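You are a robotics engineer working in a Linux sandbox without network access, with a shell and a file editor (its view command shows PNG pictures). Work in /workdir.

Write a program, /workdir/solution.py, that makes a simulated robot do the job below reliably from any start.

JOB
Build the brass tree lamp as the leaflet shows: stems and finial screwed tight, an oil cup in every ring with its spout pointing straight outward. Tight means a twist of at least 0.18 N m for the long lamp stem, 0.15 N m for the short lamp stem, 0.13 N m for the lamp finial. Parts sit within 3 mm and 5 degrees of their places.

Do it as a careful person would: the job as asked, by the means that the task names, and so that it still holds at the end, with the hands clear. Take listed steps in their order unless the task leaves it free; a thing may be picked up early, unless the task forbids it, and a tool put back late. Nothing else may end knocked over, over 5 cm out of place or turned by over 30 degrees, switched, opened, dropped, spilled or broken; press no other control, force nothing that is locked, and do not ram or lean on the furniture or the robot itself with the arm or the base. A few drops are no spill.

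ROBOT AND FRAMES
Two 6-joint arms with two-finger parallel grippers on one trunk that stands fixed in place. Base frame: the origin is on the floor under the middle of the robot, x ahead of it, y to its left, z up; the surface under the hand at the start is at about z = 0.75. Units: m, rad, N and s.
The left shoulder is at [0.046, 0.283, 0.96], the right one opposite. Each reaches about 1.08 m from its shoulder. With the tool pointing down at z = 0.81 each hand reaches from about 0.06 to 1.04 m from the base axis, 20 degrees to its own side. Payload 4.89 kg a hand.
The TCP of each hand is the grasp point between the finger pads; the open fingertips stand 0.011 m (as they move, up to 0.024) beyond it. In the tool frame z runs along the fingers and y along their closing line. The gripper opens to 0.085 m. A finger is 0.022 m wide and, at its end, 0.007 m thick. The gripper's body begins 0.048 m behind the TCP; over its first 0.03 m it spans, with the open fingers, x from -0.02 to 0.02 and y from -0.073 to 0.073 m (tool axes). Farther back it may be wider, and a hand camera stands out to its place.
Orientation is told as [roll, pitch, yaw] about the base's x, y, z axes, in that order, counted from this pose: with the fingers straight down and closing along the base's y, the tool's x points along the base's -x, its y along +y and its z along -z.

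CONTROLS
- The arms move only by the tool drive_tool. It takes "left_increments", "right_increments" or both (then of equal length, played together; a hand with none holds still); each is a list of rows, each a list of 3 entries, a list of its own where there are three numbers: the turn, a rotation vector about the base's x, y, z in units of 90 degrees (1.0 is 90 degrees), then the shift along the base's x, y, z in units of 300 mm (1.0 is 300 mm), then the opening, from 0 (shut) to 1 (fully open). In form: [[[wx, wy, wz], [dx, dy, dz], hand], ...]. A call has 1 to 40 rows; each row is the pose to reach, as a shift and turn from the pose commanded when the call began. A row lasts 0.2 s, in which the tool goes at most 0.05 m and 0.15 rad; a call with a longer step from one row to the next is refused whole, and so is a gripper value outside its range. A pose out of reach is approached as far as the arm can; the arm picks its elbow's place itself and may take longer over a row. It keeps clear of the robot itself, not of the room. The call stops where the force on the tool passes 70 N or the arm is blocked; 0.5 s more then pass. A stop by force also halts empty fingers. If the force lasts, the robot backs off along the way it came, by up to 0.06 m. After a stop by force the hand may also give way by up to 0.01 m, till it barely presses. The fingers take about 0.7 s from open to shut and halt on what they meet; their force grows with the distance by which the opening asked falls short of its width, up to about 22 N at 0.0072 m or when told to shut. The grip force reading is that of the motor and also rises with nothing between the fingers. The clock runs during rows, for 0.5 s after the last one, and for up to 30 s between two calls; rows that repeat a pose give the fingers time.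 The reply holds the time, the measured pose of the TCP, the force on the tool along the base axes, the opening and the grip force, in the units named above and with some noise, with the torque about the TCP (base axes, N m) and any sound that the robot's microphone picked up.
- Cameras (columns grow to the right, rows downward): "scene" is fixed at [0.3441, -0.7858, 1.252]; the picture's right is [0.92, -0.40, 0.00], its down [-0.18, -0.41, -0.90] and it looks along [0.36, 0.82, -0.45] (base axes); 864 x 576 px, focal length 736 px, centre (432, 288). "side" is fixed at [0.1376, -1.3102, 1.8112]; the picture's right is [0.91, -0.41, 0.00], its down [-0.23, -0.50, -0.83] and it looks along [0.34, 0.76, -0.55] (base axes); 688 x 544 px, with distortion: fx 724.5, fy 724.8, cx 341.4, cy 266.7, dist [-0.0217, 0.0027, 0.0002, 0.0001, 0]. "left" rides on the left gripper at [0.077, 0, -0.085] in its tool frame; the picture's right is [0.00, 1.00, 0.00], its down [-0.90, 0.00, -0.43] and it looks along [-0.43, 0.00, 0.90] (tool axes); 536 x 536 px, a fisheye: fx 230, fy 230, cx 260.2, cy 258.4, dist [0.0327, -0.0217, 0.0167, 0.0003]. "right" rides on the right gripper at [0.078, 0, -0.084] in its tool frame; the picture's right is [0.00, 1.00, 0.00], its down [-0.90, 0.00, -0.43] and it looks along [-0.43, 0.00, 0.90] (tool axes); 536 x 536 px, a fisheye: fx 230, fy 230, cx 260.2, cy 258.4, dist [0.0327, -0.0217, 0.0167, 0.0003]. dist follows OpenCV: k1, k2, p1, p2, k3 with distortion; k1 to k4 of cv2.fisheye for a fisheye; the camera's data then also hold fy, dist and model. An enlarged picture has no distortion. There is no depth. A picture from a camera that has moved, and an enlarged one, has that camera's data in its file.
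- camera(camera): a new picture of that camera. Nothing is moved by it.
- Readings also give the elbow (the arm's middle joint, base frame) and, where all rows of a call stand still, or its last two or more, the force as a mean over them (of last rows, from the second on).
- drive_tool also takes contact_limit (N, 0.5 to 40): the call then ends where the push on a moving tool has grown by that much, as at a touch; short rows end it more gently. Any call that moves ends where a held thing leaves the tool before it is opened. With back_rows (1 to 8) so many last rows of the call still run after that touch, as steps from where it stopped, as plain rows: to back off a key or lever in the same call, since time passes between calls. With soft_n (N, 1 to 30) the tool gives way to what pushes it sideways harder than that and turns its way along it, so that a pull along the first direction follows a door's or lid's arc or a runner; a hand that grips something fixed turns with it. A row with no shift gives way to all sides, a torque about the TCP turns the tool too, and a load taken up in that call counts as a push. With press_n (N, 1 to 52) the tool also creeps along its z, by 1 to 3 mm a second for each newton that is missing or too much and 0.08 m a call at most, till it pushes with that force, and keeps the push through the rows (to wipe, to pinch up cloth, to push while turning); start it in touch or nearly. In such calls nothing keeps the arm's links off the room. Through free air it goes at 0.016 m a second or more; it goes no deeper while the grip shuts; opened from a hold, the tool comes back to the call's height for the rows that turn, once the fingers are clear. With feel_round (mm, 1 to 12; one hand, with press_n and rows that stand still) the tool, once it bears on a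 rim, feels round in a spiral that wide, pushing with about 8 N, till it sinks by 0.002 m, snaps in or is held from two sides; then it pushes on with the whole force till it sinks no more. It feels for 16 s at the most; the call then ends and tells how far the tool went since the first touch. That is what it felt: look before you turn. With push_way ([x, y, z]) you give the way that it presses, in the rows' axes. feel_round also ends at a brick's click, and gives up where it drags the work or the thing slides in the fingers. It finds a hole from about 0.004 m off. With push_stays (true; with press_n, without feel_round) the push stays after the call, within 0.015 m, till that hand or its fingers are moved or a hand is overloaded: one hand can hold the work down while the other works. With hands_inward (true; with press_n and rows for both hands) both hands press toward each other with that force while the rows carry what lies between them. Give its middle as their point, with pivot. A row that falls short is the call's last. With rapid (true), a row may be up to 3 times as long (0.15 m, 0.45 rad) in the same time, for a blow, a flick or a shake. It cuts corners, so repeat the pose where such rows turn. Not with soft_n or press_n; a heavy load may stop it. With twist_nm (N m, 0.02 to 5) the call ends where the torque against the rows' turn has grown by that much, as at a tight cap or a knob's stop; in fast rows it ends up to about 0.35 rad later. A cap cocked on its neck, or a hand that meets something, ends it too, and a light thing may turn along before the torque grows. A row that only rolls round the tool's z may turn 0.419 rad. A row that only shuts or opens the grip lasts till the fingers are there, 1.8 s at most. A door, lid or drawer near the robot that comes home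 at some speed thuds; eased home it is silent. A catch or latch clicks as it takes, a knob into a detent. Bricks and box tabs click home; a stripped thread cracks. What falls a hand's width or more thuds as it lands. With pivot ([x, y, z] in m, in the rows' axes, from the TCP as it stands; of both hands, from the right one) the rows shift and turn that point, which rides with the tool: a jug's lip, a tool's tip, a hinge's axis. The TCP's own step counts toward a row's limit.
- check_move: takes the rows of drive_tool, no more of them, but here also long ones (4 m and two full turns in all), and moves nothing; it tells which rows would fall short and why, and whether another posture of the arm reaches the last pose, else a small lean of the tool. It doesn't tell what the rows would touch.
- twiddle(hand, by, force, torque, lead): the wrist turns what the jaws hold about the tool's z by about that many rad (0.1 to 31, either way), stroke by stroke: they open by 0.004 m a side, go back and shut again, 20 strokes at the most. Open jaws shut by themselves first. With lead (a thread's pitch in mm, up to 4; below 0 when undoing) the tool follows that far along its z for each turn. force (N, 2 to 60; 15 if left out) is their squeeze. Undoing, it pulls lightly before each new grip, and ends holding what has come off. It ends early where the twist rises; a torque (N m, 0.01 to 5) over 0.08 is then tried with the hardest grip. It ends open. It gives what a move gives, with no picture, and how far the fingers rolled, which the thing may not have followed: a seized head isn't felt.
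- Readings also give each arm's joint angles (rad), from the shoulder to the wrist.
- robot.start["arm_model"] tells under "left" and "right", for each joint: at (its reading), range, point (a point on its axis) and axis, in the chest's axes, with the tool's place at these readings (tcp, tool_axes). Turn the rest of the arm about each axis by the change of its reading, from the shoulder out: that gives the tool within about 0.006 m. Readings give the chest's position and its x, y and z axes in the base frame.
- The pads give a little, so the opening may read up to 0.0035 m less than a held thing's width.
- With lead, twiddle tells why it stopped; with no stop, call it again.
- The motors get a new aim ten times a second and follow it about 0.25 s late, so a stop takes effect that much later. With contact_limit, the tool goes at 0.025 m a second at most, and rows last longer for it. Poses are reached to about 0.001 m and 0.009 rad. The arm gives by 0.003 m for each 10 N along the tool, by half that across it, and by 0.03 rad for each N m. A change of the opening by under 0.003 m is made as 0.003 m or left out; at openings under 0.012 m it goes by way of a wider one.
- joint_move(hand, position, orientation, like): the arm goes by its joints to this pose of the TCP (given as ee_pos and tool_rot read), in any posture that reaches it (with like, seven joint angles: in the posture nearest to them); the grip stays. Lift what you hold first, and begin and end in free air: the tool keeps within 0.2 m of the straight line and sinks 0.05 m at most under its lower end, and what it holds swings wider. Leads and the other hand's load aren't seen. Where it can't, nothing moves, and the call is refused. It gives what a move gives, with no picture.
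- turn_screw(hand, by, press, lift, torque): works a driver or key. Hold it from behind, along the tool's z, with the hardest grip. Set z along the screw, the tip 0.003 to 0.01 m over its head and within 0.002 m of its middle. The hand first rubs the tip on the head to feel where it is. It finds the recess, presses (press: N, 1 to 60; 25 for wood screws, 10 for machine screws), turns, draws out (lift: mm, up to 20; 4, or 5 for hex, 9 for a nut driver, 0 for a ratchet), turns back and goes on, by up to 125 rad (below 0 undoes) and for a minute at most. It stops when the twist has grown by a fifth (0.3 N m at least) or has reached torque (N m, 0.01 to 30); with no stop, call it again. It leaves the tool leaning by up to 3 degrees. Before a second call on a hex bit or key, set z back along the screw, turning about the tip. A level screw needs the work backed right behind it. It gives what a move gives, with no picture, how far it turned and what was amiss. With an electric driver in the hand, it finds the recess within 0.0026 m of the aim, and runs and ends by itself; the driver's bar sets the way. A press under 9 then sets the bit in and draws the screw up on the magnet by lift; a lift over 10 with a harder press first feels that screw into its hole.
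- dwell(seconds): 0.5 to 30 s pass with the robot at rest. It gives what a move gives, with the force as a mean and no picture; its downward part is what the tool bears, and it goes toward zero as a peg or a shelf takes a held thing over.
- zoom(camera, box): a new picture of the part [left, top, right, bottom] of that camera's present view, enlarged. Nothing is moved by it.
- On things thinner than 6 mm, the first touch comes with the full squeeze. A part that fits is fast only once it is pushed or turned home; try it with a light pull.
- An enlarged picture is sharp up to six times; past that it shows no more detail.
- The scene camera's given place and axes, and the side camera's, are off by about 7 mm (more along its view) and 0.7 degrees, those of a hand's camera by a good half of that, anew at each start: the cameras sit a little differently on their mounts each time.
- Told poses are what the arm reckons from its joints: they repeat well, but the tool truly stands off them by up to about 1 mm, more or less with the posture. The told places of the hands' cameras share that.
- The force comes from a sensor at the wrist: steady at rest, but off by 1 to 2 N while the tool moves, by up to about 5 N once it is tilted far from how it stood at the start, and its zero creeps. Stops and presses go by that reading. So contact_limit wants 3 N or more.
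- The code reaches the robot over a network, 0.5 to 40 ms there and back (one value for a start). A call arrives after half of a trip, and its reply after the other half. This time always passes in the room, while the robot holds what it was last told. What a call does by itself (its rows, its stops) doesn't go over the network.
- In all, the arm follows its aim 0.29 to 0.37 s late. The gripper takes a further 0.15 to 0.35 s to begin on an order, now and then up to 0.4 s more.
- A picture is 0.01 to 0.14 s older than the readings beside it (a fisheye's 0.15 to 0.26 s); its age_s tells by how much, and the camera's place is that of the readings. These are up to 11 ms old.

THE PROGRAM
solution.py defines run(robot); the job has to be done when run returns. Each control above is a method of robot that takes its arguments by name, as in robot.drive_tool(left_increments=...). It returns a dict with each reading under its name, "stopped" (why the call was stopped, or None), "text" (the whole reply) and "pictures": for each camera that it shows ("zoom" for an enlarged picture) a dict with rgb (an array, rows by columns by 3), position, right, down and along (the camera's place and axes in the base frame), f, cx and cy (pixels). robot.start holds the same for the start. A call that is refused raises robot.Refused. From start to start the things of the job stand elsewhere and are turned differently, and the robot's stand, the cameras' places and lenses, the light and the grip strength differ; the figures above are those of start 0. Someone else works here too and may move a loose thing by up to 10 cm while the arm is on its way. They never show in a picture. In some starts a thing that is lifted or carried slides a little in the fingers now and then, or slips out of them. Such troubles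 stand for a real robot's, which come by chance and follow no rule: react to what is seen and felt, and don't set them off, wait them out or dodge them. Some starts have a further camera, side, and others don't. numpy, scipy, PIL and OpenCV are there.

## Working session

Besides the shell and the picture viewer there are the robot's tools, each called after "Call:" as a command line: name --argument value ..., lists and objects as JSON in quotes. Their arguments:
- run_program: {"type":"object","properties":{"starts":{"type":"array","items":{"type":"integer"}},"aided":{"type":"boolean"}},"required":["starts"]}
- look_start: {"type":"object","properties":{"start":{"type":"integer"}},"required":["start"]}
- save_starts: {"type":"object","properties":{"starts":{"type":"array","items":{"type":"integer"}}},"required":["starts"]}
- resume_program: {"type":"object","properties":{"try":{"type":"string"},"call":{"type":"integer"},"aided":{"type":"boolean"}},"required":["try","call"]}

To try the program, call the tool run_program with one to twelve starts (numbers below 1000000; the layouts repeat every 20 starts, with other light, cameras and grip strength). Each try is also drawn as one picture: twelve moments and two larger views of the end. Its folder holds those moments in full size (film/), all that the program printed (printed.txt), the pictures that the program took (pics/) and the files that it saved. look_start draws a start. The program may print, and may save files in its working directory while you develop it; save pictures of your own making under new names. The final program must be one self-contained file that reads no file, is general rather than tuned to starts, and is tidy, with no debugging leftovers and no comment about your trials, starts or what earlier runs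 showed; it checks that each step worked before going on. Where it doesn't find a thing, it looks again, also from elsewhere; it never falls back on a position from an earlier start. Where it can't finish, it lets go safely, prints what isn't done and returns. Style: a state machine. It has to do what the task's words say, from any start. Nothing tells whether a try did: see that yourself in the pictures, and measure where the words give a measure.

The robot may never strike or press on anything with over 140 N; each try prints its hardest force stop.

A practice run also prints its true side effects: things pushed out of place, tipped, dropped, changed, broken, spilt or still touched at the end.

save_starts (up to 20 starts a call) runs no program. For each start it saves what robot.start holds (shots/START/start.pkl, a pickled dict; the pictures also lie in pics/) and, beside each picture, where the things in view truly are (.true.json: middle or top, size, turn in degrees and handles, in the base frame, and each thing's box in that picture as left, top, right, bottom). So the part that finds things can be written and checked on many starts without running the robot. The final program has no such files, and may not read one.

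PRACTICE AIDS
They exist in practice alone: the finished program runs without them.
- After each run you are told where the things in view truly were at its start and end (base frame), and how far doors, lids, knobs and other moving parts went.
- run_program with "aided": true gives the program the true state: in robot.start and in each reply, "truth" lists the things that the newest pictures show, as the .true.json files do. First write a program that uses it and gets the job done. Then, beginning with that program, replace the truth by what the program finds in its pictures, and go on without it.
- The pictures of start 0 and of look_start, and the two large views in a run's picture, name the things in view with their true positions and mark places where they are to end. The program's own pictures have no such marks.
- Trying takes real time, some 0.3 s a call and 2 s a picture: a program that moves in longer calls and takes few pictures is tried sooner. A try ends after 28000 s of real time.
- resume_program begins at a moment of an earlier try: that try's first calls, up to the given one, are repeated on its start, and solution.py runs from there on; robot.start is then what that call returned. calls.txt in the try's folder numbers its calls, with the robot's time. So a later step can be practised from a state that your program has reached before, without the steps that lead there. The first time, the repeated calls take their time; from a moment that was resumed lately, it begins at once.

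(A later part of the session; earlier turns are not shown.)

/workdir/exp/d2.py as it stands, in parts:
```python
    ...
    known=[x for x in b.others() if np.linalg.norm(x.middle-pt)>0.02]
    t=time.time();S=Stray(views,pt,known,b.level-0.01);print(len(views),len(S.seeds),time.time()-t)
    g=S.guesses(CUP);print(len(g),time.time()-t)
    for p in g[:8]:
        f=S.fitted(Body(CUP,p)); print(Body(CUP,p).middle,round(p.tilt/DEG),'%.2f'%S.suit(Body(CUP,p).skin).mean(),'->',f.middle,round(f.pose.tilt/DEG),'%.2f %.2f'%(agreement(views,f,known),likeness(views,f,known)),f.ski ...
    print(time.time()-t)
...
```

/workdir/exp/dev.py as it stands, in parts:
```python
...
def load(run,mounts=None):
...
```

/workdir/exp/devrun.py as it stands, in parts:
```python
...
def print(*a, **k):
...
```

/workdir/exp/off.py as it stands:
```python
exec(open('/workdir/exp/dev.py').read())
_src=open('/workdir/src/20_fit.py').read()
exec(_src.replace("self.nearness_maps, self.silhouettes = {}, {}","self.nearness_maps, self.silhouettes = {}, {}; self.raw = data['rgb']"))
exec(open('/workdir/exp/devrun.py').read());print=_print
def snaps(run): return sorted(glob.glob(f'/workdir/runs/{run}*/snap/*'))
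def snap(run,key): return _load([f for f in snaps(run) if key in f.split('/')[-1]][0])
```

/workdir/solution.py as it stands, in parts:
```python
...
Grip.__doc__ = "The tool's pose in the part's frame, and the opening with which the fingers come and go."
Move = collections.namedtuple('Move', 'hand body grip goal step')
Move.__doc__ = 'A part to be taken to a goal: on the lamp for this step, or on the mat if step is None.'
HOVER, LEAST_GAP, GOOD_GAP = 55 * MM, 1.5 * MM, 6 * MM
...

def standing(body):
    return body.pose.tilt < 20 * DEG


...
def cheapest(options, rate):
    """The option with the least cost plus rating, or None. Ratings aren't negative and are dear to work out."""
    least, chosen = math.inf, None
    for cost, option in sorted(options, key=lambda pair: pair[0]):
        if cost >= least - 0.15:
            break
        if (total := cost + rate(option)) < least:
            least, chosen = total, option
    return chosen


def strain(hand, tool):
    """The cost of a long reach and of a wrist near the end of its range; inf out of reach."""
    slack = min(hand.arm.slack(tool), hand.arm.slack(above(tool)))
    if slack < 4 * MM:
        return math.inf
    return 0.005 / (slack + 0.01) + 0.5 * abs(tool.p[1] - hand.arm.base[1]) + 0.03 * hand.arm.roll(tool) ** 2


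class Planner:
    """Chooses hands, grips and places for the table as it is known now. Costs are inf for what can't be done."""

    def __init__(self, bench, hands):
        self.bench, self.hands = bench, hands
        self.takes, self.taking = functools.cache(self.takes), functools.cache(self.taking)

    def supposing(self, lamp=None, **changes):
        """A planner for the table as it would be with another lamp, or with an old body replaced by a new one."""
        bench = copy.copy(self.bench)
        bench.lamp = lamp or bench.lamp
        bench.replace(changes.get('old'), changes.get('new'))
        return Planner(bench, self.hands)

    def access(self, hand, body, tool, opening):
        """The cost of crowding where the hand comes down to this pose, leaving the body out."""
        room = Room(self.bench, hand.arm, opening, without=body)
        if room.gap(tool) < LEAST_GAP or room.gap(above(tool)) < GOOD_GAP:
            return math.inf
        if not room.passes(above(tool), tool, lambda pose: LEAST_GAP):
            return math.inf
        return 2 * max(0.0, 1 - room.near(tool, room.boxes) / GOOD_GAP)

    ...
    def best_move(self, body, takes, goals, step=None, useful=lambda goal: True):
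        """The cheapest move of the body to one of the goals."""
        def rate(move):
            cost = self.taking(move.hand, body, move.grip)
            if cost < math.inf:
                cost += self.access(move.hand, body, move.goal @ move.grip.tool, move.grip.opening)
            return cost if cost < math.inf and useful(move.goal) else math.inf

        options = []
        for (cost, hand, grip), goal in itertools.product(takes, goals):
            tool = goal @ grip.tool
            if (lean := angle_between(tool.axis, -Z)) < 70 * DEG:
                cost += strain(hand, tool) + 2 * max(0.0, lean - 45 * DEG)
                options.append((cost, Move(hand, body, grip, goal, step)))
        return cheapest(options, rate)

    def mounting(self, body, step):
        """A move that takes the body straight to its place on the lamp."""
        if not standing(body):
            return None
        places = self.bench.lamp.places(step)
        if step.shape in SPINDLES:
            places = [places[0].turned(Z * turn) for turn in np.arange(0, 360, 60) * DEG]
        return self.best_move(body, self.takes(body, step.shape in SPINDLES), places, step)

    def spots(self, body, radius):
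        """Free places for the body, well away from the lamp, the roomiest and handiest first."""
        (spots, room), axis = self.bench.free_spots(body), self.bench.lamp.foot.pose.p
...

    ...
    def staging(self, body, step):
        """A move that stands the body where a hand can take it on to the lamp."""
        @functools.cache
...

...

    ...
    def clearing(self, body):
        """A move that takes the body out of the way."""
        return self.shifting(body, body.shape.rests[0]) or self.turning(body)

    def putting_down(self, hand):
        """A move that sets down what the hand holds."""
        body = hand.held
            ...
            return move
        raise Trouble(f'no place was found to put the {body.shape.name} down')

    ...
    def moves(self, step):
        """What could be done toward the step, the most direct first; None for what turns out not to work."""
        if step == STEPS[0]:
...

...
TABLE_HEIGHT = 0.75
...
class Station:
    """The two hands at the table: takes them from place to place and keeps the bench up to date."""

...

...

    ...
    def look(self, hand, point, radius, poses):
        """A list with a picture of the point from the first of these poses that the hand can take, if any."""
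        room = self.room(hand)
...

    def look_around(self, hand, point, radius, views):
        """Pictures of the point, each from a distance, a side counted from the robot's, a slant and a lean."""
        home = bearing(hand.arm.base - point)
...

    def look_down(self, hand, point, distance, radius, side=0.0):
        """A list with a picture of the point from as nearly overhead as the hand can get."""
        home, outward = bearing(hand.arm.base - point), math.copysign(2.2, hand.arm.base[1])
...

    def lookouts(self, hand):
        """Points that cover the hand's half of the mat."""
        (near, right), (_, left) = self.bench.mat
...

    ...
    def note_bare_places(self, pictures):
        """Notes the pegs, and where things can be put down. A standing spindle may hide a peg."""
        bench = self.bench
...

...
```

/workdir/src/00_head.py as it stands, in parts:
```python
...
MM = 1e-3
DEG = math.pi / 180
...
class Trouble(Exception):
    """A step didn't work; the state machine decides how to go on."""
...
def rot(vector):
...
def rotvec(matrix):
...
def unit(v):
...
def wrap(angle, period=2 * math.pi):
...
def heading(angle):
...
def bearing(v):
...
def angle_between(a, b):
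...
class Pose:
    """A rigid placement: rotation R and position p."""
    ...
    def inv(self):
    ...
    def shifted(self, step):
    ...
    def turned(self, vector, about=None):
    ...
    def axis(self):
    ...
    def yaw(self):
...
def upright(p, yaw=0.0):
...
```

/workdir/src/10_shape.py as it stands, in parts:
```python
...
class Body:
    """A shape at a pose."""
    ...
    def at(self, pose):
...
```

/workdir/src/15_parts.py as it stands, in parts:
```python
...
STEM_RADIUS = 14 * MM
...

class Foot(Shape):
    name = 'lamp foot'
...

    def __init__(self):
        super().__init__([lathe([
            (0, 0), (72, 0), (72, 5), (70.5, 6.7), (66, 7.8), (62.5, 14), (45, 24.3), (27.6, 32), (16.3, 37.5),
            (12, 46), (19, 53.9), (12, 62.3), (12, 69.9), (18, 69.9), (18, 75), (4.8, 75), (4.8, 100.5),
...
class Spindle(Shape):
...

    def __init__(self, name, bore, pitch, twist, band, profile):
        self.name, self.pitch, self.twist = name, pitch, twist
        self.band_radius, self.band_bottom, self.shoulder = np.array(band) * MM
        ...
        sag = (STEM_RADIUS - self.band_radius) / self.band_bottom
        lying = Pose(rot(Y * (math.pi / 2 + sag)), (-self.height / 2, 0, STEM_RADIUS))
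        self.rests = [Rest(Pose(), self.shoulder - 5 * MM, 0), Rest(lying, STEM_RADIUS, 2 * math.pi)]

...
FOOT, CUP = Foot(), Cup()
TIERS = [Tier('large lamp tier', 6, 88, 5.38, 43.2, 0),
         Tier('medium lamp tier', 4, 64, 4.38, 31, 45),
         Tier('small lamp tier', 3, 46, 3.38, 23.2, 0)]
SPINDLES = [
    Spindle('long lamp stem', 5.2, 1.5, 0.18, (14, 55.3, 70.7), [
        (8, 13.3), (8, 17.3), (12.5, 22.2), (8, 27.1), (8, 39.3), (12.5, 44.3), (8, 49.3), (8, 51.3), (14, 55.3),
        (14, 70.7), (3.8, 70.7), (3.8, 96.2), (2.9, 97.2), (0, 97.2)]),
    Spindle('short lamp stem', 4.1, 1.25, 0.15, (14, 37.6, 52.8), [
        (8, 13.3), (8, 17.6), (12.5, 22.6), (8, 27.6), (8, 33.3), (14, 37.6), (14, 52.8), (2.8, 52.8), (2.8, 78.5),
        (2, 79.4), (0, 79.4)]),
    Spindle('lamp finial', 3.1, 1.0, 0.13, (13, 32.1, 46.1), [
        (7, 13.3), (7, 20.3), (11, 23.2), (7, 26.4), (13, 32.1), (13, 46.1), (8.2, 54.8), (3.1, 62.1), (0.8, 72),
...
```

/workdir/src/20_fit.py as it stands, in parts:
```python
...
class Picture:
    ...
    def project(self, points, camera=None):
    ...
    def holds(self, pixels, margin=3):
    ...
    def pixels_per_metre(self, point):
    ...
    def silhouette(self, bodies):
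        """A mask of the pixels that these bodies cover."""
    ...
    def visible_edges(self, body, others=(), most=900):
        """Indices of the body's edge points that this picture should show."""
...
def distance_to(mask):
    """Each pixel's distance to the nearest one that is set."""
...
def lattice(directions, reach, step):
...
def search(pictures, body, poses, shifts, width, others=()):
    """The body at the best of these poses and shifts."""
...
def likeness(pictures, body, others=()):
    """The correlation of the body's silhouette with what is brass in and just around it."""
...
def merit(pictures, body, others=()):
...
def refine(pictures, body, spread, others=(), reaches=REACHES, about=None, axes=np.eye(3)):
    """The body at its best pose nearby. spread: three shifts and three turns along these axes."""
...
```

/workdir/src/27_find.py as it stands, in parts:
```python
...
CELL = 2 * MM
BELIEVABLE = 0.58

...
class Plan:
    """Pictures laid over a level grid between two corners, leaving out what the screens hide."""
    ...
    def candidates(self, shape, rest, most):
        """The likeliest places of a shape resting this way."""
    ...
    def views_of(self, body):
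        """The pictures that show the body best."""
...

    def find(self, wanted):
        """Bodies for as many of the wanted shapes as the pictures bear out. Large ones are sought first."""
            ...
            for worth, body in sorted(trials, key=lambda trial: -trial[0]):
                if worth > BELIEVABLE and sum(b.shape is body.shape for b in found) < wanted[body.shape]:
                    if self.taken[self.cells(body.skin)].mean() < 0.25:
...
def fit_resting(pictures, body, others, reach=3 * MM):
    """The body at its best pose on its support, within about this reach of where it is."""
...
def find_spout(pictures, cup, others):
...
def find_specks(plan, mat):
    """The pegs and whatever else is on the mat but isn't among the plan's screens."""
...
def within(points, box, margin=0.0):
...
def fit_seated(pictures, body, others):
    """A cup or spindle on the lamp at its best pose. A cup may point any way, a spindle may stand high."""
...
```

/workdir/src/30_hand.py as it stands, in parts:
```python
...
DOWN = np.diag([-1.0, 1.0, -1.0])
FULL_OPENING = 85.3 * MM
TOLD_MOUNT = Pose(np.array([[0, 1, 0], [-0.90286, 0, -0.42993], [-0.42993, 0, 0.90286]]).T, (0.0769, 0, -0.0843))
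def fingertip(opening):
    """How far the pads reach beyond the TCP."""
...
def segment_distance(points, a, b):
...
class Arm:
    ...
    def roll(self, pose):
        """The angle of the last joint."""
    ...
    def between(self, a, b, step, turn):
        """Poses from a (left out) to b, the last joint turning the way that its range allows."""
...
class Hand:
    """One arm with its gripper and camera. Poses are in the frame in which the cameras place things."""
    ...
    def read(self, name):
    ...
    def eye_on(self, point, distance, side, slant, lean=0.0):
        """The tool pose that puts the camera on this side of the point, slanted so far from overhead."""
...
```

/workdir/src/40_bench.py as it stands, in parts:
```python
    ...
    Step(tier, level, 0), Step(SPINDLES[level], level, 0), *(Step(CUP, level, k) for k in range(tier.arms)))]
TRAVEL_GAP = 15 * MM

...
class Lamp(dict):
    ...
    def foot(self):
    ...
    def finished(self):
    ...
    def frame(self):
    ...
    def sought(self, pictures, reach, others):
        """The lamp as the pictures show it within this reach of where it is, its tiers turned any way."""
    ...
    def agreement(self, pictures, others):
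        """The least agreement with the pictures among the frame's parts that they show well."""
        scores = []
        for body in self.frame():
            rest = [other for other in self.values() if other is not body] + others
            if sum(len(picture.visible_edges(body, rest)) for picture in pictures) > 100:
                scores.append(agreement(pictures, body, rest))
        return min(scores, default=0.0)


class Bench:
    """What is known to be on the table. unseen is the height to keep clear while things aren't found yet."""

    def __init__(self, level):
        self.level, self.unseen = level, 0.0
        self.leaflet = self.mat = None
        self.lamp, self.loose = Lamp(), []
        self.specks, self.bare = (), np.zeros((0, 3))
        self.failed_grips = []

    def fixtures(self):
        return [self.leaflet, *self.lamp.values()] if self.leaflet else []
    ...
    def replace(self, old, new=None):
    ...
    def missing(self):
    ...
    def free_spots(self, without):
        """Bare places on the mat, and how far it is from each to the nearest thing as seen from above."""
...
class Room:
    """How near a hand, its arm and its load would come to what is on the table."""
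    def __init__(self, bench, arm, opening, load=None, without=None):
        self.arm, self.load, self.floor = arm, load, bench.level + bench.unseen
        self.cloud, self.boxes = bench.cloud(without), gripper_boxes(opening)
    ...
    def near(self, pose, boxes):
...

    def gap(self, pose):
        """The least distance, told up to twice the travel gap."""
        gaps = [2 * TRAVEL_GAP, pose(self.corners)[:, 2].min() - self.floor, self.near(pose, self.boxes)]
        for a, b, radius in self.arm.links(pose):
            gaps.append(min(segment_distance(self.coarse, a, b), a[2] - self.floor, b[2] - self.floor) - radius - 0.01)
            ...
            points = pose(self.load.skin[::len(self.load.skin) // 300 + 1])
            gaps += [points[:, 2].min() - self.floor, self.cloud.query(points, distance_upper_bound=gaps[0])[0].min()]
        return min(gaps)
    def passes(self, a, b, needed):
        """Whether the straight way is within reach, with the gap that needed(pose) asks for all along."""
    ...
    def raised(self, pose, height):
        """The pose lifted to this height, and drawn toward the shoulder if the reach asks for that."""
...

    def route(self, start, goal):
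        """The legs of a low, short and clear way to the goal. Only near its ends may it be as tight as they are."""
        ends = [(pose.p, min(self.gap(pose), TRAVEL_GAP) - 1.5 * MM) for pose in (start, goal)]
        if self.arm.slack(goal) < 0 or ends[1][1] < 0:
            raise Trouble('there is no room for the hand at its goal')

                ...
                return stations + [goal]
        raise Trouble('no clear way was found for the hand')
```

View /workdir/v/a.png

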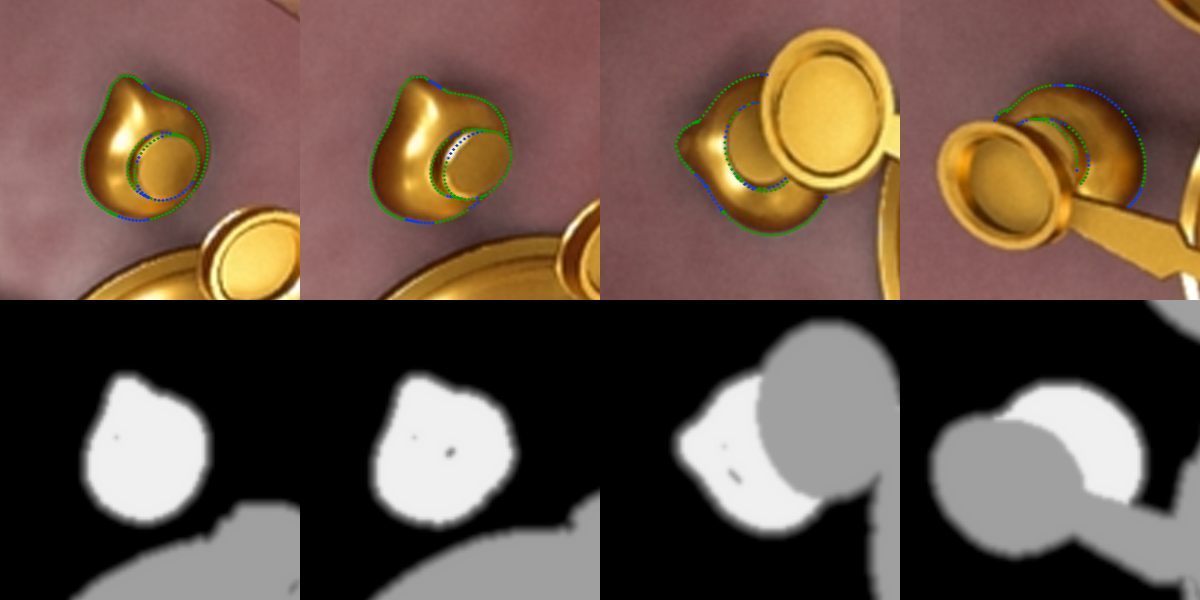

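```bash
cd /workdir && cat > src/28_stray.py <<'E'


# ---------------------------------------------------------------- finding a part that has fallen

class Stray:
    """The largest lump of brass that the known bodies don't account for, in pictures of a point from several sides."""
    WAYS = np.array([heading(k * math.pi / 8)[:2] for k in range(16)]).T

    def __init__(self, pictures, point, known, floor):
        self.pictures, self.known, self.floor, self.random = pictures, known, floor, np.random.default_rng(0)
        self.views, patches = [], []
        points = self.random.uniform((*(point[:2] - 0.16), floor), (*(point[:2] + 0.16), point[2] + 0.2), (600000, 3))
        votes = np.zeros(len(points))
        for picture in pictures:
            scale, brass, fingers = picture.pixels_per_metre(point), picture.brass > 0.55, picture.silhouette(picture.blockers)
            new = brass & (distance_to(picture.silhouette(known) | fingers) > 1.5 * MM * scale)
            patches.append(cv2.connectedComponents(cv2.erode(new.astype(np.uint8), np.ones((3, 3))))[1])
            self.views.append([picture, scale, np.pad(distance_to(brass | fingers)[1:-1, 1:-1], 1)])
            pixels = picture.project(points)
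            votes += (look_up(patches[-1], pixels) > 0) * picture.holds(pixels) - look_up(self.views[-1][2], pixels)
        points = points[votes > 1.5]
        self.seeds = points[max(cKDTree(points).query_ball_point(points, 15 * MM), key=len, default=[])]
        for view, picture, labels in zip(self.views, pictures, patches):
            hit = look_up(labels, picture.project(self.seeds))
            view.append((np.argwhere(np.isin(labels, hit[hit > 0]))[:, ::-1] @ self.WAYS).max(0, initial=-1e4))

    def misfit(self, clouds):
        """For each cloud of points: how far it lies off the brass or under the floor, and the lump outside of it."""
        squares = np.maximum(self.floor(clouds) - clouds[..., 2], 0).max(1) ** 2
        for picture, scale, off_brass, extent in self.views:
            pixels = picture.project(clouds).astype(np.float32)
            for misses in (look_up(off_brass, pixels), extent - (self.WAYS.T @ pixels.transpose(0, 2, 1)).max(2)):
                squares += ((misses / scale).clip(0, 12 * MM) ** 2).mean(1)
        return squares

    def guesses(self, shape):
        """Distinct poses that match the shape to the lump, the best first; random ones are improved and thinned."""
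        random, skin = self.random, shape.skin - shape.middle
        skin = np.concatenate([skin[np.unique(np.argmax(skin @ random.normal(size=(3, 200)), 0))][::2], random.choice(skin, 40)])

        def rated(turns, middles):
            return turns, middles, self.misfit(skin @ turns.transpose(0, 2, 1) + middles[:, None])

        turns = Rotation.from_quat(random.normal(size=(3000, 4))).as_matrix()
        offsets = np.einsum('nij,nj->ni', turns, random.choice(skin, len(turns)))
        turns, middles, misfits = rated(turns, random.choice(self.seeds, len(turns)) - offsets)
        for count, rounds, step in ((1500, 20, 8 * MM), (600, 40, 4 * MM), (250, 60, 2 * MM), (100, 60, 1 * MM)):
            turns, middles, misfits = (values[np.argsort(misfits)[:count]] for values in (turns, middles, misfits))
            for _ in range(rounds):
                shift, turn = random.normal(0, step, (2, count, 3)) * random.random((2, count, 1))
                trial = rated(rot(2 * turn / shape.radius) @ turns, middles + shift)
                better = trial[2] < misfits
                turns[better], middles[better], misfits[better] = (values[better] for values in trial)
        poses = []
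        for k in np.argsort(misfits):
            pose = Pose(turns[k], middles[k] - turns[k] @ shape.middle)
            if all(np.linalg.norm(pose.p - other.p) + angle_between(pose.axis, other.axis) * shape.radius > 8 * MM
                   for other in poses):
                poses.append(pose)
        return poses

    def fitted(self, body):
        spread = [3 * MM] * 3 + [0.15] * 3
        body = search(self.pictures, body, [body.pose], lattice([X, Y, Z], 3 * MM, 1 * MM), 1 * MM, self.known)
        body = refine(self.pictures, body, spread, self.known, np.array([3, 3, 2, 2, 1.5, 1]) * MM)
        if body.shape is CUP:
            body = find_spout(self.pictures, body, self.known)
        return refine(self.pictures, body, spread, self.known)

    def find(self, shapes):
        """The lump as a body of one of these shapes, or None."""
        if len(self.seeds) < 8:
            return None
        bodies = [self.fitted(Body(shape, pose)) for shape in shapes for pose in self.guesses(shape)[:6]]
        worths = [merit(self.pictures, body, self.known) for body in bodies]
        return bodies[np.argmax(worths)] if max(worths, default=0) > CONVINCING else None


def look_up(image, pixels):
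    """The image's values at these pixels, or at the nearest ones on its border."""
    u, v = (np.clip(pixels[..., k] + 0.5, 0, image.shape[1 - k] - 1).astype(np.int32) for k in (0, 1))
    return image.ravel().take(v * image.shape[1] + u)
E
sed -i 's/^BELIEVABLE = 0.58/BELIEVABLE, CONVINCING = 0.58, 0.68/' src/27_find.py
sed -i 's/(\*(point\[:2\] - 0.16), floor)/(*(point[:2] - 0.16), floor(point) - 0.01)/' src/28_stray.py
sed -i "s/b.level-0.01/lambda p:b.level/; s/'%.2f'%S.suit(Body(CUP,p).skin).mean()/S.misfit(Body(CUP,p).skin[None])**.5*1e3/" exp/d2.py; python3 exp/d2.py
```

```text
[('oil cup', array([0.645, 0.021, 0.772]), 180)]
4 343 0.4201679229736328
1 2.2639455795288086
[ 0.612 -0.152  0.772] 59 [0.829] -> [ 0.612 -0.152  0.771] 57 0.65 0.92 -0.001067689355641499
3.519956350326538
4 348 0.32704877853393555
5 2.063730001449585
[0.644 0.021 0.773] 175 [0.817] -> [0.645 0.021 0.771] 178 0.76 0.91 -0.0016233132822300878
[0.645 0.021 0.774] 175 [0.899] -> [0.645 0.021 0.771] 178 0.76 0.91 -0.0016305267138367885
[0.647 0.019 0.776] 167 [1.262] -> [0.645 0.021 0.772] 177 0.75 0.91 -0.001310161062271109
[0.648 0.02  0.777] 165 [1.288] -> [0.645 0.021 0.771] 178 0.75 0.90 -0.0014762583160711218
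[0.646 0.023 0.777] 169 [2.212] -> [0.643 0.021 0.771] 175 0.62 0.91 -0.0027020522545893044
8.405678272247314
```

```bash
cd /workdir && cat > exp/d4.py <<'E'
exec(open('/workdir/exp/off.py').read())
for run in ('016_start2','016_start0','016_start5'):
    job,_,_=snap(run,'choose.pkl');b=job.bench
    ps=snap(run,'0006_survey.pics'); print(run,b.level,b.mat.round(3).tolist(), b.leaflet.pose.p, b.leaflet.pose.yaw/DEG, b.lamp.foot.pose.p)
    x,y=np.meshgrid(np.arange(b.mat[0][0]-0.07,b.mat[0][0]-0.01,.0007),np.arange(-.2,.3,.0007))
    res=[]
    for h in np.arange(-12,3,1.):
        L=[]
        for P in ps:
            px=P.project(np.dstack([x,y,0*x+b.level+h*MM])).astype(np.float32)
            ok=P.holds(px)&(cv2.remap(P.silhouette(P.blockers),px,None,cv2.INTER_NEAREST)==0)
            if ok.mean()>.1:
                g=cv2.remap(P.raw[...,1].astype(np.float32),px,None,cv2.INTER_LINEAR);g=cv2.GaussianBlur(g,(0,0),1)-cv2.GaussianBlur(g,(0,0),5)
                L.append((g.clip(-6,6),cv2.erode(ok.astype(np.uint8),np.ones((21,21)))>0))
        c=[np.corrcoef(a[m&n],c[m&n])[0,1] for (a,m),(c,n) in itertools.combinations(L,2) if (m&n).sum()>3000]
        res.append((h,round(np.mean(c),2)))
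    print(len(c),[(float(a),float(c)) for a,c in res])
E
python3 exp/d4.py
```

```text
016_start2 0.7592842171531581 [[0.588, -0.332], [1.144, 0.536]] [0.951 0.097 0.759] 0.292817196376339 [0.721 0.102 0.759]
6 [(-12.0, 0.55), (-11.0, 0.58), (-10.0, 0.6), (-9.0, 0.62), (-8.0, 0.62), (-7.0, 0.6), (-6.0, 0.57), (-5.0, 0.52), (-4.0, 0.39), (-3.0, 0.32), (-2.0, 0.27), (-1.0, 0.22), (0.0, 0.19), (1.0, 0.15), (2.0, 0.12)]
016_start0 0.7598459245489054 [[0.538, -0.384], [1.094, 0.484]] [0.899 0.044 0.76 ] -0.0059115306259734275 [0.671 0.05  0.76 ]
3 [(-12.0, 0.6), (-11.0, 0.63), (-10.0, 0.64), (-9.0, 0.64), (-8.0, 0.63), (-7.0, 0.61), (-6.0, 0.6), (-5.0, 0.59), (-4.0, 0.54), (-3.0, 0.41), (-2.0, 0.36), (-1.0, 0.31), (0.0, 0.26), (1.0, 0.22), (2.0, 0.19)]
016_start5 0.7597580997896489 [[0.536, -0.384], [1.092, 0.484]] [0.898 0.043 0.76 ] 0.1181677129510924 [0.669 0.05  0.76 ]
3 [(-12.0, 0.64), (-11.0, 0.66), (-10.0, 0.67), (-9.0, 0.66), (-8.0, 0.65), (-7.0, 0.61), (-6.0, 0.66), (-5.0, 0.62), (-4.0, 0.57), (-3.0, 0.52), (-2.0, 0.48), (-1.0, 0.43), (0.0, 0.39), (1.0, 0.35), (2.0, 0.19)]
```

```bash
cd /workdir && cp -r src /tmp/src_ctx3 && cat > src/45_plan.py <<'E'


# ---------------------------------------------------------------- planning a move

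Grip = collections.namedtuple('Grip', 'tool width opening way')
Grip.__doc__ = """The tool's pose in the part's frame, the part's width between the pads, the opening with which the
fingers come and go, and the direction in which the part is lifted off."""
Move = collections.namedtuple('Move', 'hand body grip goal step')
Move.__doc__ = 'A part to be taken to a goal: on the lamp for this step, or on the mat if step is None.'
HOVER, LEAST_GAP, GOOD_GAP = 55 * MM, 1.5 * MM, 6 * MM
LAMP_RADIUS = TIERS[0].reach + 29 * MM
UPRIGHT, TIPPED = np.eye(3), rot(-Y * 78 * DEG)


def standing(body):
    return body.pose.tilt < 20 * DEG


def grip_axes(body, firm):
    """The tool's axes in the part's frame, closing across the part's axis, the fingers pointing more or less down."""
    up = body.pose.R[2]
    level = bearing(up) if abs(up[2]) < 0.95 else 0.0
    most = 0 if body.shape in TIERS or (firm and body.shape in SPINDLES) else 30 if firm else 180
    for turn in level + np.arange(0, 360, 10 if firm else 15) * DEG:
        if abs(up @ heading(turn + math.pi / 2)) < 0.52:
            for pitch in np.arange(-most, min(most + 1, 180), 15 if firm else 7.5) * DEG:
                if up @ (R := rot(Z * turn) @ rot(Y * pitch) @ DOWN)[:, 2] < -math.cos(61 * DEG):
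                    yield R


def grips(body, firm):
    """Ways to take a body, as costs and grips. Only firm ones are good enough to set it on the lamp."""
    hold, up = body.shape.hold, body.pose.R[2]
    headroom = body.pose(Z * hold.height)[2] - body.skin[:, 2].min() - 2.5 * MM
    for R in grip_axes(body, firm):
        across = body.shape.vertices @ R[:, 1] if body.shape is CUP else np.array([-0.5, 0.5]) * hold.width
        width, (edge, slope, plunge) = np.ptp(across), up @ R
        if firm and width > hold.width + 0.5 * MM:
            continue
        for aside, depth in ((0, hold.depth), (0, 4 * MM), (8 * MM * np.clip(-3 * edge, -1, 1), 3 * MM)):
            dip = (PAD_WIDTH / 2 - abs(aside)) * abs(edge) - depth * plunge + (width / 2 + 7 * MM) * abs(slope)
            if dip < headroom:
                break
        pinch = np.array([aside, -(across.min() + across.max()) / 2, fingertip(width) - depth])
        tool = Pose(R, Z * hold.height - R @ pinch + up * np.clip(dip - headroom, 0, 2.5 * MM))
        cost = 2 * abs(slope) + 2 * math.acos(min(1, -plunge)) * standing(body)
        cost += math.asin(min(1, abs(R[0, 1]))) * (body.shape is CUP)
        ways = [Z] if firm or plunge < -0.9 else [Z, -body.pose.R @ R[:, 2]]
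        spares = [14 * MM] if abs(slope) > 0.3 else [14 * MM, 7 * MM]
        yield tool, [(cost + 0.5 * i + 0.4 * j, Grip(tool, width, width + spare, way))
                     for i, way in enumerate(ways) for j, spare in enumerate(spares)]


def above(pose, height=HOVER, way=Z):
    return pose.shifted(way * height)


def cheapest(options, rate):
    """The option with the least cost plus rating, or None. Ratings aren't negative and are dear to work out."""
    least, chosen = math.inf, None
    for cost, option in sorted(options, key=lambda pair: pair[0]):
        if cost >= least - 0.15:
            break
        if (total := cost + rate(option)) < least:
            least, chosen = total, option
    return chosen


def strain(hand, tool):
    """The cost of a long reach and of a wrist near the end of its range; inf out of reach."""
    slack = min(hand.arm.slack(tool), hand.arm.slack(above(tool)))
    if slack < 4 * MM:
        return math.inf
    return 0.005 / (slack + 0.01) + 0.5 * abs(tool.p[1] - hand.arm.base[1]) + 0.03 * hand.arm.roll(tool) ** 2


def slant(R):
    """The cost of a tool that leans far or closes on a slope where it lets go."""
    lean = angle_between(R[:, 2], -Z)
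    return 2 * max(0.0, lean - 45 * DEG) + abs(R[2, 1]) if lean < 70 * DEG and abs(R[2, 1]) < 0.52 else math.inf


class Planner:
    """Chooses hands, grips and places for the table as it is known now. Costs are inf for what can't be done."""

    def __init__(self, bench, hands):
        self.bench, self.hands = bench, hands
        self.takes, self.taking = functools.cache(self.takes), functools.cache(self.taking)

    def supposing(self, lamp=None, old=None, new=None):
        """A planner for the table as it would be with another lamp, or with an old body replaced by a new one."""
        bench = copy.copy(self.bench)
        bench.lamp = lamp or bench.lamp
        bench.replace(old, new)
        return Planner(bench, self.hands)

    def access(self, hand, body, tool, opening, way=Z):
        """The cost of crowding where the hand comes down to this pose, leaving the body out."""
        room, hover = Room(self.bench, hand.arm, opening, without=body), above(tool, HOVER, way)
        if room.gap(tool) < LEAST_GAP or room.gap(hover) < GOOD_GAP or not room.passes(hover, tool, lambda pose: LEAST_GAP):
            return math.inf
        return 2 * max(0.0, 1 - room.near(tool, room.boxes) / GOOD_GAP)

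    def takes(self, body, firm=False):
        """Costs, hands and grips within reach of the body."""
        takes = []
        for (tool, variants), hand in itertools.product(grips(body, firm), self.hands):
            if (effort := strain(hand, body.pose @ tool)) < math.inf:
                takes += [Take(cost + effort, hand, grip) for cost, grip in variants]
        return sorted(takes, key=lambda take: take.cost)

    def taking(self, body, take):
        """The cost of crowding in taking the body this way and lifting it."""
        hand, grip = take.hand, take.grip
        if hand.load:
            return 0.0
        tool = body.pose @ grip.tool
        cost = self.access(hand, body, tool, grip.opening, grip.way)
        cost += sum(np.linalg.norm(tool.p - failed.p) < 0.02 and np.linalg.norm(rotvec(tool.R @ failed.R.T)) < 0.25
                    for failed in self.bench.failed_grips)
        if cost == math.inf:
            return cost
        laden = Room(self.bench, hand.arm, grip.width, body.at(grip.tool.inv()), body)
        lifted = (above(tool, height, grip.way) for height in (0.03, HOVER))
        return cost if laden.passes(*lifted, lambda pose: 3 * MM) else math.inf

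    def best_move(self, body, takes, goals, step=None, useful=lambda goal: True):
        """The cheapest move of the body to one of the goals."""
        def rate(option):
            take, goal = option
            cost = self.taking(body, take)
            if cost < math.inf:
                cost += self.access(take.hand, body, goal @ take.grip.tool, take.grip.opening)
            return cost if cost < math.inf and useful(goal) else math.inf

        options = []
        for take, goal in itertools.product(takes, goals):
            tool = goal @ take.grip.tool
            options.append((take.cost + slant(tool.R) + strain(take.hand, tool), (take, goal)))
        best = cheapest(options, rate)
        return best and Move(best[0].hand, body, best[0].grip, best[1], step)

    def mounting(self, body, step):
        """A move that takes the body straight to its place on the lamp."""
        if not standing(body):
            return None
        places = self.bench.lamp.places(step)
        if step.shape in SPINDLES:
            places = [places[0].turned(Z * turn) for turn in np.arange(0, 360, 60) * DEG]
        return self.best_move(body, self.takes(body, True), places, step)

    def spots(self, body, radius):
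        """Free places for the body, well away from the lamp, the roomiest and handiest first."""
        (spots, room), axis = self.bench.free_spots(body), self.bench.lamp.foot.pose.p
        room, away = room - radius, np.linalg.norm(spots - axis, axis=1) - radius - LAMP_RADIUS
        costs = (np.linalg.norm(spots - body.middle, axis=1) + np.abs(spots[:, 0] - axis[0] + 0.05)
                 + 8 * np.maximum(0.05 - room, 0) + 8 * np.maximum(0.06 - away, 0))
        chosen = []
        for k in np.argsort(costs):
            if room[k] > 12 * MM and away[k] > 25 * MM and all(np.linalg.norm(spots[k] - spot) > 0.06 for spot in chosen):
                chosen.append(spots[k])
        return chosen

    def shifting(self, body, R, useful=None, takes=None):
        """A move that sets the body down on the mat, turned like R but for its yaw.

        useful(planner, body) tells whether the body will be of use where it then is.
        """
        @functools.cache
        def of_use(goal):
            moved = body.at(goal)
            return not useful or useful(self.supposing(old=body, new=moved), moved)

        rated = sorted(((take.cost + slant(R @ take.grip.tool.R), take) for take in takes or self.takes(body)),
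                       key=lambda pair: pair[0])
        takes = list(itertools.islice((take for cost, take in rated if cost < math.inf and self.taking(body, take) < math.inf), 80))
        rest = resting(body.shape, R)
        radius = np.linalg.norm(rest(body.shape.vertices)[:, :2], axis=1).max()
        for spot in self.spots(body, radius)[:12] if takes else ():
            goals = [upright(spot, turn) @ rest for turn in np.arange(0, 360, 45) * DEG]
            if move := self.best_move(body, takes, goals, useful=of_use):
                return move
        return None

    def staging(self, body, step):
        """A move that stands the body where a hand can take it on to the lamp."""
        return self.shifting(body, UPRIGHT, lambda planner, moved: planner.mounting(moved, step))

    def tipping(self, body):
        """A move that lays an overturned cup on its side, from where it can be stood up."""
        return self.shifting(body, TIPPED) if body.shape is CUP and body.pose.tilt > 100 * DEG else None

    def turning(self, body):
        """A move that puts a lying part down as it lies, but where it can be stood up or tipped."""
        return None if standing(body) else self.shifting(
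            body, body.pose.R, lambda planner, moved: planner.shifting(moved, UPRIGHT) or planner.tipping(moved))

    def clearing(self, body):
        """A move that takes the body out of the way."""
        return self.shifting(body, UPRIGHT) or self.tipping(body) or self.turning(body)

    def putting_down(self, hand):
        """A move that sets down what the hand holds."""
        body, width = hand.held, max(hand.opening, hand.load.shape.hold.width)
        takes = [Take(0.0, hand, Grip(hand.load.pose.inv(), width, width + 10 * MM, Z))]
        for move in filter(None, (self.shifting(body, R, takes=takes) for R in (UPRIGHT, body.pose.R))):
            return move
        raise Trouble(f'no place was found to put the {body.shape.name} down')

    def shut_in(self):
        """The loose parts that the finished lamp would leave no room to take from above."""
        later = self.supposing(self.bench.lamp.finished())
        return [body for body in self.bench.loose if self.from_axis(body) < 0.2 and not any(
            take.grip.way is Z and later.taking(body, take) < 1 for take in self.takes(body, standing(body)))]

    def from_axis(self, body):
        return np.linalg.norm((body.skin - self.bench.lamp.foot.pose.p)[:, :2], axis=1).min()

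    def moves(self, step):
        """What could be done toward the step, the most direct first; None for what turns out not to work."""
        for body in self.shut_in():
            yield body.shape is step.shape and self.mounting(body, step) or self.clearing(body)
        parts = sorted((body for body in self.bench.loose if body.shape is step.shape), key=self.from_axis)
        yield from (self.mounting(body, step) for body in parts)
        yield from (self.staging(body, step) for body in parts)
        yield from map(self.tipping, parts)
        yield from map(self.turning, parts)
        for body in parts:
            around = cKDTree(body.skin)
            yield from (self.clearing(other) for other in self.bench.loose
                        if other is not body and around.query(other.skin)[0].min() < 25 * MM)

    def next_move(self, step):
        return next(filter(None, self.moves(step)), None)
E
python3 - <<'E'
def sub(f,a,b,n=1):
    s=open(f).read(); assert s.count(a)>=1,(f,a); open(f,'w').write(s.replace(a,b) if n==0 else s.replace(a,b,n))
f='/workdir/src/45_plan.py'
sub(f,"""def standing(body):""","""class Take:
    \"\"\"A hand with a grip, and the cost of the two.\"\"\"

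    def __init__(self, cost, hand, grip):
        self.cost, self.hand, self.grip = cost, hand, grip


def standing(body):""")
sub(f,'''"""Ways to take a body, as costs and grips. Only''','''"""Tool poses for taking a body, each with its grips and their costs. Only''')
f='/workdir/src/15_parts.py'
sub(f,"""class Foot(Shape):""","""def resting(shape, R):
    \"\"\"The pose with these axes in which the shape touches the table, its middle over the origin.\"\"\"
    return Pose(R, (*-(R @ shape.middle)[:2], -(shape.vertices @ R[2]).min()))


class Foot(Shape):""")
sub(f,"""        lying = Pose(rot(Y * (math.pi / 2 + sag)), (-self.height / 2, 0, STEM_RADIUS))
""","""        lying = resting(self, rot(Y * (math.pi / 2 + sag)))
""")
sub(f,"def __init__(self, name, bore, pitch, twist, band, profile):\n        self.name, self.pitch, self.twist = name, pitch, twist","def __init__(self, name, bore, pitch, turns, twist, band, profile):\n        self.name, self.pitch, self.turns, self.twist = name, pitch, turns, twist")
sub(f,"5.2, 1.5, 0.18","5.2, 1.5, 4, 0.18");sub(f,"4.1, 1.25, 0.15","4.1, 1.25, 4, 0.15");sub(f,"3.1, 1.0, 0.13","3.1, 1.0, 6, 0.13")
f='/workdir/src/30_hand.py'
sub(f,"FULL_OPENING = 85.3 * MM","FULL_OPENING, PAD_WIDTH = 85.3 * MM, 22 * MM")
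f='/workdir/src/27_find.py'
sub(f,"def find(self, wanted):","def find(self, wanted, least):")
sub(f,"if worth > BELIEVABLE and","if worth > least and")
f='/workdir/src/40_bench.py'
sub(f,"TRAVEL_GAP = 15 * MM","TABLE_HEIGHT, TRAVEL_GAP = 0.75, 15 * MM")
sub(f,"""    def __init__(self, level):
        self.level, self.unseen = level, 0.0
""","""    def __init__(self):
        self.level, self.unseen = TABLE_HEIGHT, 0.0
""")
sub(f,"""    def fixtures(self):""","""    def floor(self, points, margin=8 * MM):
        \"\"\"The height of the mat, or of the table beside it, under these points. margin narrows the mat.\"\"\"
        return self.level if self.mat is None else np.where(within(points, self.mat, margin), self.level, TABLE_HEIGHT)

    def fixtures(self):""")
sub(f,"self.arm, self.load, self.floor = arm, load, bench.level + bench.unseen","self.bench, self.arm, self.load, self.floor = bench, arm, load, bench.level + bench.unseen")
sub(f,"""        gaps = [2 * TRAVEL_GAP, pose(self.corners)[:, 2].min() - self.floor, self.near(pose, self.boxes)]
""","""        gaps = [2 * TRAVEL_GAP, self.height(pose(self.corners)), self.near(pose, self.boxes)]
""")
sub(f,"gaps += [points[:, 2].min() - self.floor, self","gaps += [self.height(points), self")
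sub(f,"""    def gap(self, pose):""","""    def height(self, points):
        return (points[:, 2] - self.bench.floor(points, -8 * MM)).min() - self.bench.unseen

    def gap(self, pose):""")
sub(f,"""    def route(self, start, goal):
        \"\"\"The legs of a low, short and clear way to the goal. Only near its ends may it be as tight as they are.\"\"\"
""","""    def retreat(self, pose, distance):
        \"\"\"A pose clear of things: straight up, or back along the fingers where that has more room.\"\"\"
        def room(goal):
            return min(self.gap(station) for station in self.arm.between(pose, goal, 6 * MM, 0.1)[1:])

        up, back = self.raised(pose, pose.p[2] + distance), pose.shifted(-pose.axis * distance)
        return back if room(up) < 1 * MM < room(back) and self.arm.slack(back) > 0 else up

    def route(self, start, goal):
        \"\"\"The legs of a low, short and clear way to the goal, or None. Only near its ends may it be as tight as they are.\"\"\"
""")
sub(f,"            raise Trouble('there is no room for the hand at its goal')","            return None")
sub(f,"        raise Trouble('no clear way was found for the hand')","        return None")
sub(f,'''        """The least agreement with the pictures among the frame's parts that they show well."""
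        scores = []
        for body in self.frame():
            rest = [other for other in self.values() if other is not body] + others
            if sum(len(picture.visible_edges(body, rest)) for picture in pictures) > 100:
                scores.append(agreement(pictures, body, rest))
        return min(scores, default=0.0)
''','''        """How well the frame agrees with the pictures: as a whole, or its worst tier among those shown well."""
        scores, counts, tiers = [], [], []
        for body in self.frame():
            rest = [other for other in self.values() if other is not body] + others
            scores.append(agreement(pictures, body, rest))
            counts.append(sum(len(picture.visible_edges(body, rest)) for picture in pictures))
            tiers += scores[-1:] * (body.shape in TIERS and counts[-1] > 150)
        return min([np.dot(scores, counts) / max(sum(counts), 100), *tiers])
''')
E
cat > src/50_look.py <<'E'


# ---------------------------------------------------------------- moving about and looking

CALIBRATION_VIEWS = [(0.34, 0, 0.05, 0), (0.25, -1.9, 0.35, 0), (0.27, -0.9, 0.95, 0.5), (0.23, 0, 0.6, 0),
                     (0.27, 0.9, 0.95, 0.5), (0.25, 1.9, 0.35, 0), (0.22, 2.7, 0.15, 0)]


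class Station:
    """The two hands at the table: takes them from place to place and keeps the bench up to date."""

    def __init__(self, robot):
        self.hands = [Hand(robot, 'left'), Hand(robot, 'right')]
        self.bench = Bench()

    def room(self, hand):
        return Room(self.bench, hand.arm, hand.opening if hand.load else max(hand.opening, hand.asked), hand.load)

    def go(self, hand, goal):
        if not (legs := self.room(hand).route(hand.pose, goal)):
            raise Trouble(f'no clear way was found for the {hand.side} hand')
        hand.move(*legs)

    def park(self, hand):
        rest = Pose(DOWN, (0.45, hand.arm.base[1] * 1.07, 1.08))
        if np.linalg.norm(hand.pose.p - rest.p) > 0.02:
            self.go(hand, rest)

    def rise(self, hand):
        hand.move(self.room(hand).retreat(hand.pose, HOVER), step=0.02)

    def travel(self, hand, goal):
        for other in self.hands:
            if other is not hand:
                self.park(other)
        self.go(hand, goal)

    def nearest_hand(self, point):
        return min(self.hands, key=lambda hand: np.linalg.norm(point - hand.arm.base))

    def can_pose(self, hand, pose):
        return hand.arm.slack(pose) > 8 * MM and self.room(hand).gap(pose) > TRAVEL_GAP

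    def look(self, hand, point, radius, poses):
        """A list with a picture of the point from the first of these poses that the hand can take, if any."""
        for pose in poses:
            if self.can_pose(hand, pose) and self.room(hand).route(hand.pose, pose):
                self.travel(hand, pose)
                return [hand.picture(point, radius)]
        return []

    def look_around(self, hand, point, radius, views):
        """Pictures of the point, each from a distance, a side counted from the robot's, a slant and a lean."""
        home = bearing(hand.arm.base - point)
        return [picture for distance, side, slant, lean in views
                for picture in self.look(hand, point, radius, [hand.eye_on(point, distance, home + side, slant, lean)])]

    def look_down(self, hand, point, distance, radius, side=0.0):
        """A list with a picture of the point from as nearly overhead as the hand can get."""
        home, outward = bearing(hand.arm.base - point), math.copysign(2.2, hand.arm.base[1])
        poses = (hand.eye_on(point, distance, home + turn, 0).shifted(back * heading(home))
                 for back in np.arange(0, 0.3, 0.02) for turn in (side, outward))
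        return self.look(hand, point, radius, poses)

    def look_aslant(self, hand, point, distance, radius, count, sides=np.linspace(-2.4, 2.4, 17)):
        """Pictures of the point from so many sides, far apart, and with nothing in the way if that can be had."""
        home, cloud = bearing(hand.arm.base - point), self.bench.cloud().data
        poses = [hand.eye_on(point, distance, home + side, 0.9, 0.45) for side in sides]
        poses = [pose for pose in poses if self.can_pose(hand, pose)]
        eyes = [pose(hand.mount.p) for pose in poses]
        clear = [pose for pose, eye in zip(poses, eyes)
                 if segment_distance(cloud, point + 0.5 * radius * unit(eye - point), eye) > 8 * MM]
        poses = clear if len(clear) > count else poses
        chosen = np.unique(np.linspace(0, len(poses) - 1, min(count, len(poses))).round().astype(int))
        return [picture for k in chosen for picture in self.look(hand, point, radius, [poses[k]])]

    def look_closely(self, point):
        hand = self.nearest_hand(point)
        return self.look_aslant(hand, point, 0.23, 0.09, 3) + self.look_down(hand, point, 0.25, 0.09)

    def look_at_lamp(self):
        """Pictures of the whole lamp from both sides, from the front and from above."""
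        foot, top = self.bench.lamp.foot.pose.p, max(body.skin[:, 2].max() for body in self.bench.lamp.values())
        point, pictures = np.array([*foot[:2], (foot[2] + top) / 2]), []
        for hand in self.hands:
            pictures += self.look_aslant(hand, point, 0.32, 0.16, 2, np.sign(-hand.arm.base[1]) * np.linspace(0, 1.8, 7))
        return pictures + self.look_down(hand, point, (top - foot[2]) / 2 + 0.19, 0.15)

    def lookouts(self, hand):
        """Points that cover the hand's half of the mat."""
        (near, right), (_, left) = self.bench.mat
        across = np.linspace((left + right) / 2, left if hand.side == 'left' else right, 12)[[2, 7, 11]]
        return [np.array([near + x, y, self.bench.level]) for x, row in ((0.11, across), (0.36, across[::-1])) for y in row]

    def plan_of(self, pictures, screens):
        return Plan(pictures, self.bench.mat[0] - (0.25, 0.1), self.bench.mat[1] + 0.1, self.bench.level, screens)

    def review(self, pictures):
        """Corrects the loose parts that the pictures show to have shifted, and forgets those that are gone."""
        bench, plan = self.bench, self.plan_of(pictures, self.bench.fixtures())
        for body in list(bench.loose):
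            views, others = plan.views_of(body), bench.others(body)
            if views and merit(views, body, others) < CONVINCING:
                seen = fit_resting(views, body, others, 6 * MM)
                if merit(views, seen, others) > CONVINCING:
                    bench.replace(body, seen)
                elif likeness(views, body, others) < 0.5:
                    bench.replace(body)

    def pick_out(self, pictures, point):
        """Adds the missing parts that these pictures of the point show, however they lie."""
        bench = self.bench
        bench.loose += self.plan_of(pictures, bench.others()).find(bench.missing(), CONVINCING)
        while bench.missing() and (body := Stray(pictures, point, bench.others(), bench.floor).find(bench.missing())):
            bench.loose.append(body)

    def look_over(self, point):
        """Looks down on the table round the point, and closely at the brass there that isn't accounted for."""
        bench = self.bench
        pictures = self.look_down(self.nearest_hand(point), np.array([*point[:2], bench.level]), 0.33, 0.2)
        self.review(pictures)
        for _ in range(3):
            spots = [lump.middle for lump in self.plan_of(pictures, bench.others()).candidates(CUP, CUP.rests[0], 9)]
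            spots = [spot for spot in spots if all(np.linalg.norm(spot - tried) > 0.04 for tried in bench.tried_spots)]
            if bench.missing() and spots:
                bench.tried_spots.append(spots[0])
                self.review(close := self.look_closely(spots[0]))
                self.pick_out(close, spots[0])

    def note_bare_places(self, pictures):
        """Notes the pegs, and where things can be put down. A standing spindle may hide a peg."""
        bench = self.bench
        plan = self.plan_of(pictures, bench.others())
        bench.specks = (find_specks(plan, bench.mat),)
        spots = plan.points[::5, ::5][within(plan.points[::5, ::5], bench.mat, 0.04)]
        for body in bench.loose:
            if body.shape in SPINDLES:
                spots = spots[np.linalg.norm((spots - body.middle)[:, :2], axis=1) > 0.04]
        bench.bare = spots

    def check_lamp(self, pictures, held=()):
        """Fits the lamp to the pictures, seeking it farther afield if it isn't where it was. Returns whether it fits."""
        known, others = self.bench.lamp, [*held, *self.bench.loose]
        for reach in (0, 6 * MM, 0.11):
            lamp = known.sought(pictures, reach, others) if reach else known.fitted(pictures, others)
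            if lamp.agreement(pictures, others) > 0.45:
                self.bench.lamp = lamp
                return True
        return False

    def sits_well(self, pictures, step):
        """The cup or spindle of this step as the pictures show it, or None, and whether it sits as it should."""
        lamp = self.bench.lamp
        others, place = self.bench.others(lamp[step]), lamp.place(step)
        seen = fit_seated(pictures, lamp[step].at(place), others)
        if agreement(pictures, seen, others) < 0.4:
            return None, False
        aside, height = np.linalg.norm((seen.pose.p - place.p)[:2]), (seen.pose.p - place.p)[2]
        turn = abs(wrap(seen.pose.yaw - place.yaw)) * (step.shape is CUP)
        return seen, aside < 2.2 * MM and height < 2 * MM and seen.pose.tilt < 3.5 * DEG and turn < 3.3 * DEG

    def check_part(self, pictures, step):
        """Whether a cup or spindle sits in its place, after a closer look if it doesn't seem to.

        A cup that sits badly counts as a loose part again; a part that isn't there counts as missing.
        """
        lamp, place = self.bench.lamp, self.bench.lamp.place(step).p
        seen, good = self.sits_well(pictures, step)
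        if not good:
            self.check_lamp(pictures := self.look_closely(place + 12 * MM * Z))
            lamp, (seen, good) = self.bench.lamp, self.sits_well(pictures, step)
        lamp[step] = seen
        if not seen or (not good and step.shape is CUP):
            self.bench.replace(None, lamp.pop(step))
        return good
E
sed -i 's/        self.failed_grips = \[\]/        self.failed_grips, self.tried_spots = [], []/' src/40_bench.py; grep -n "failed_grips" src/40_bench.py
```

```text
110:        self.failed_grips, self.tried_spots = [], []
```

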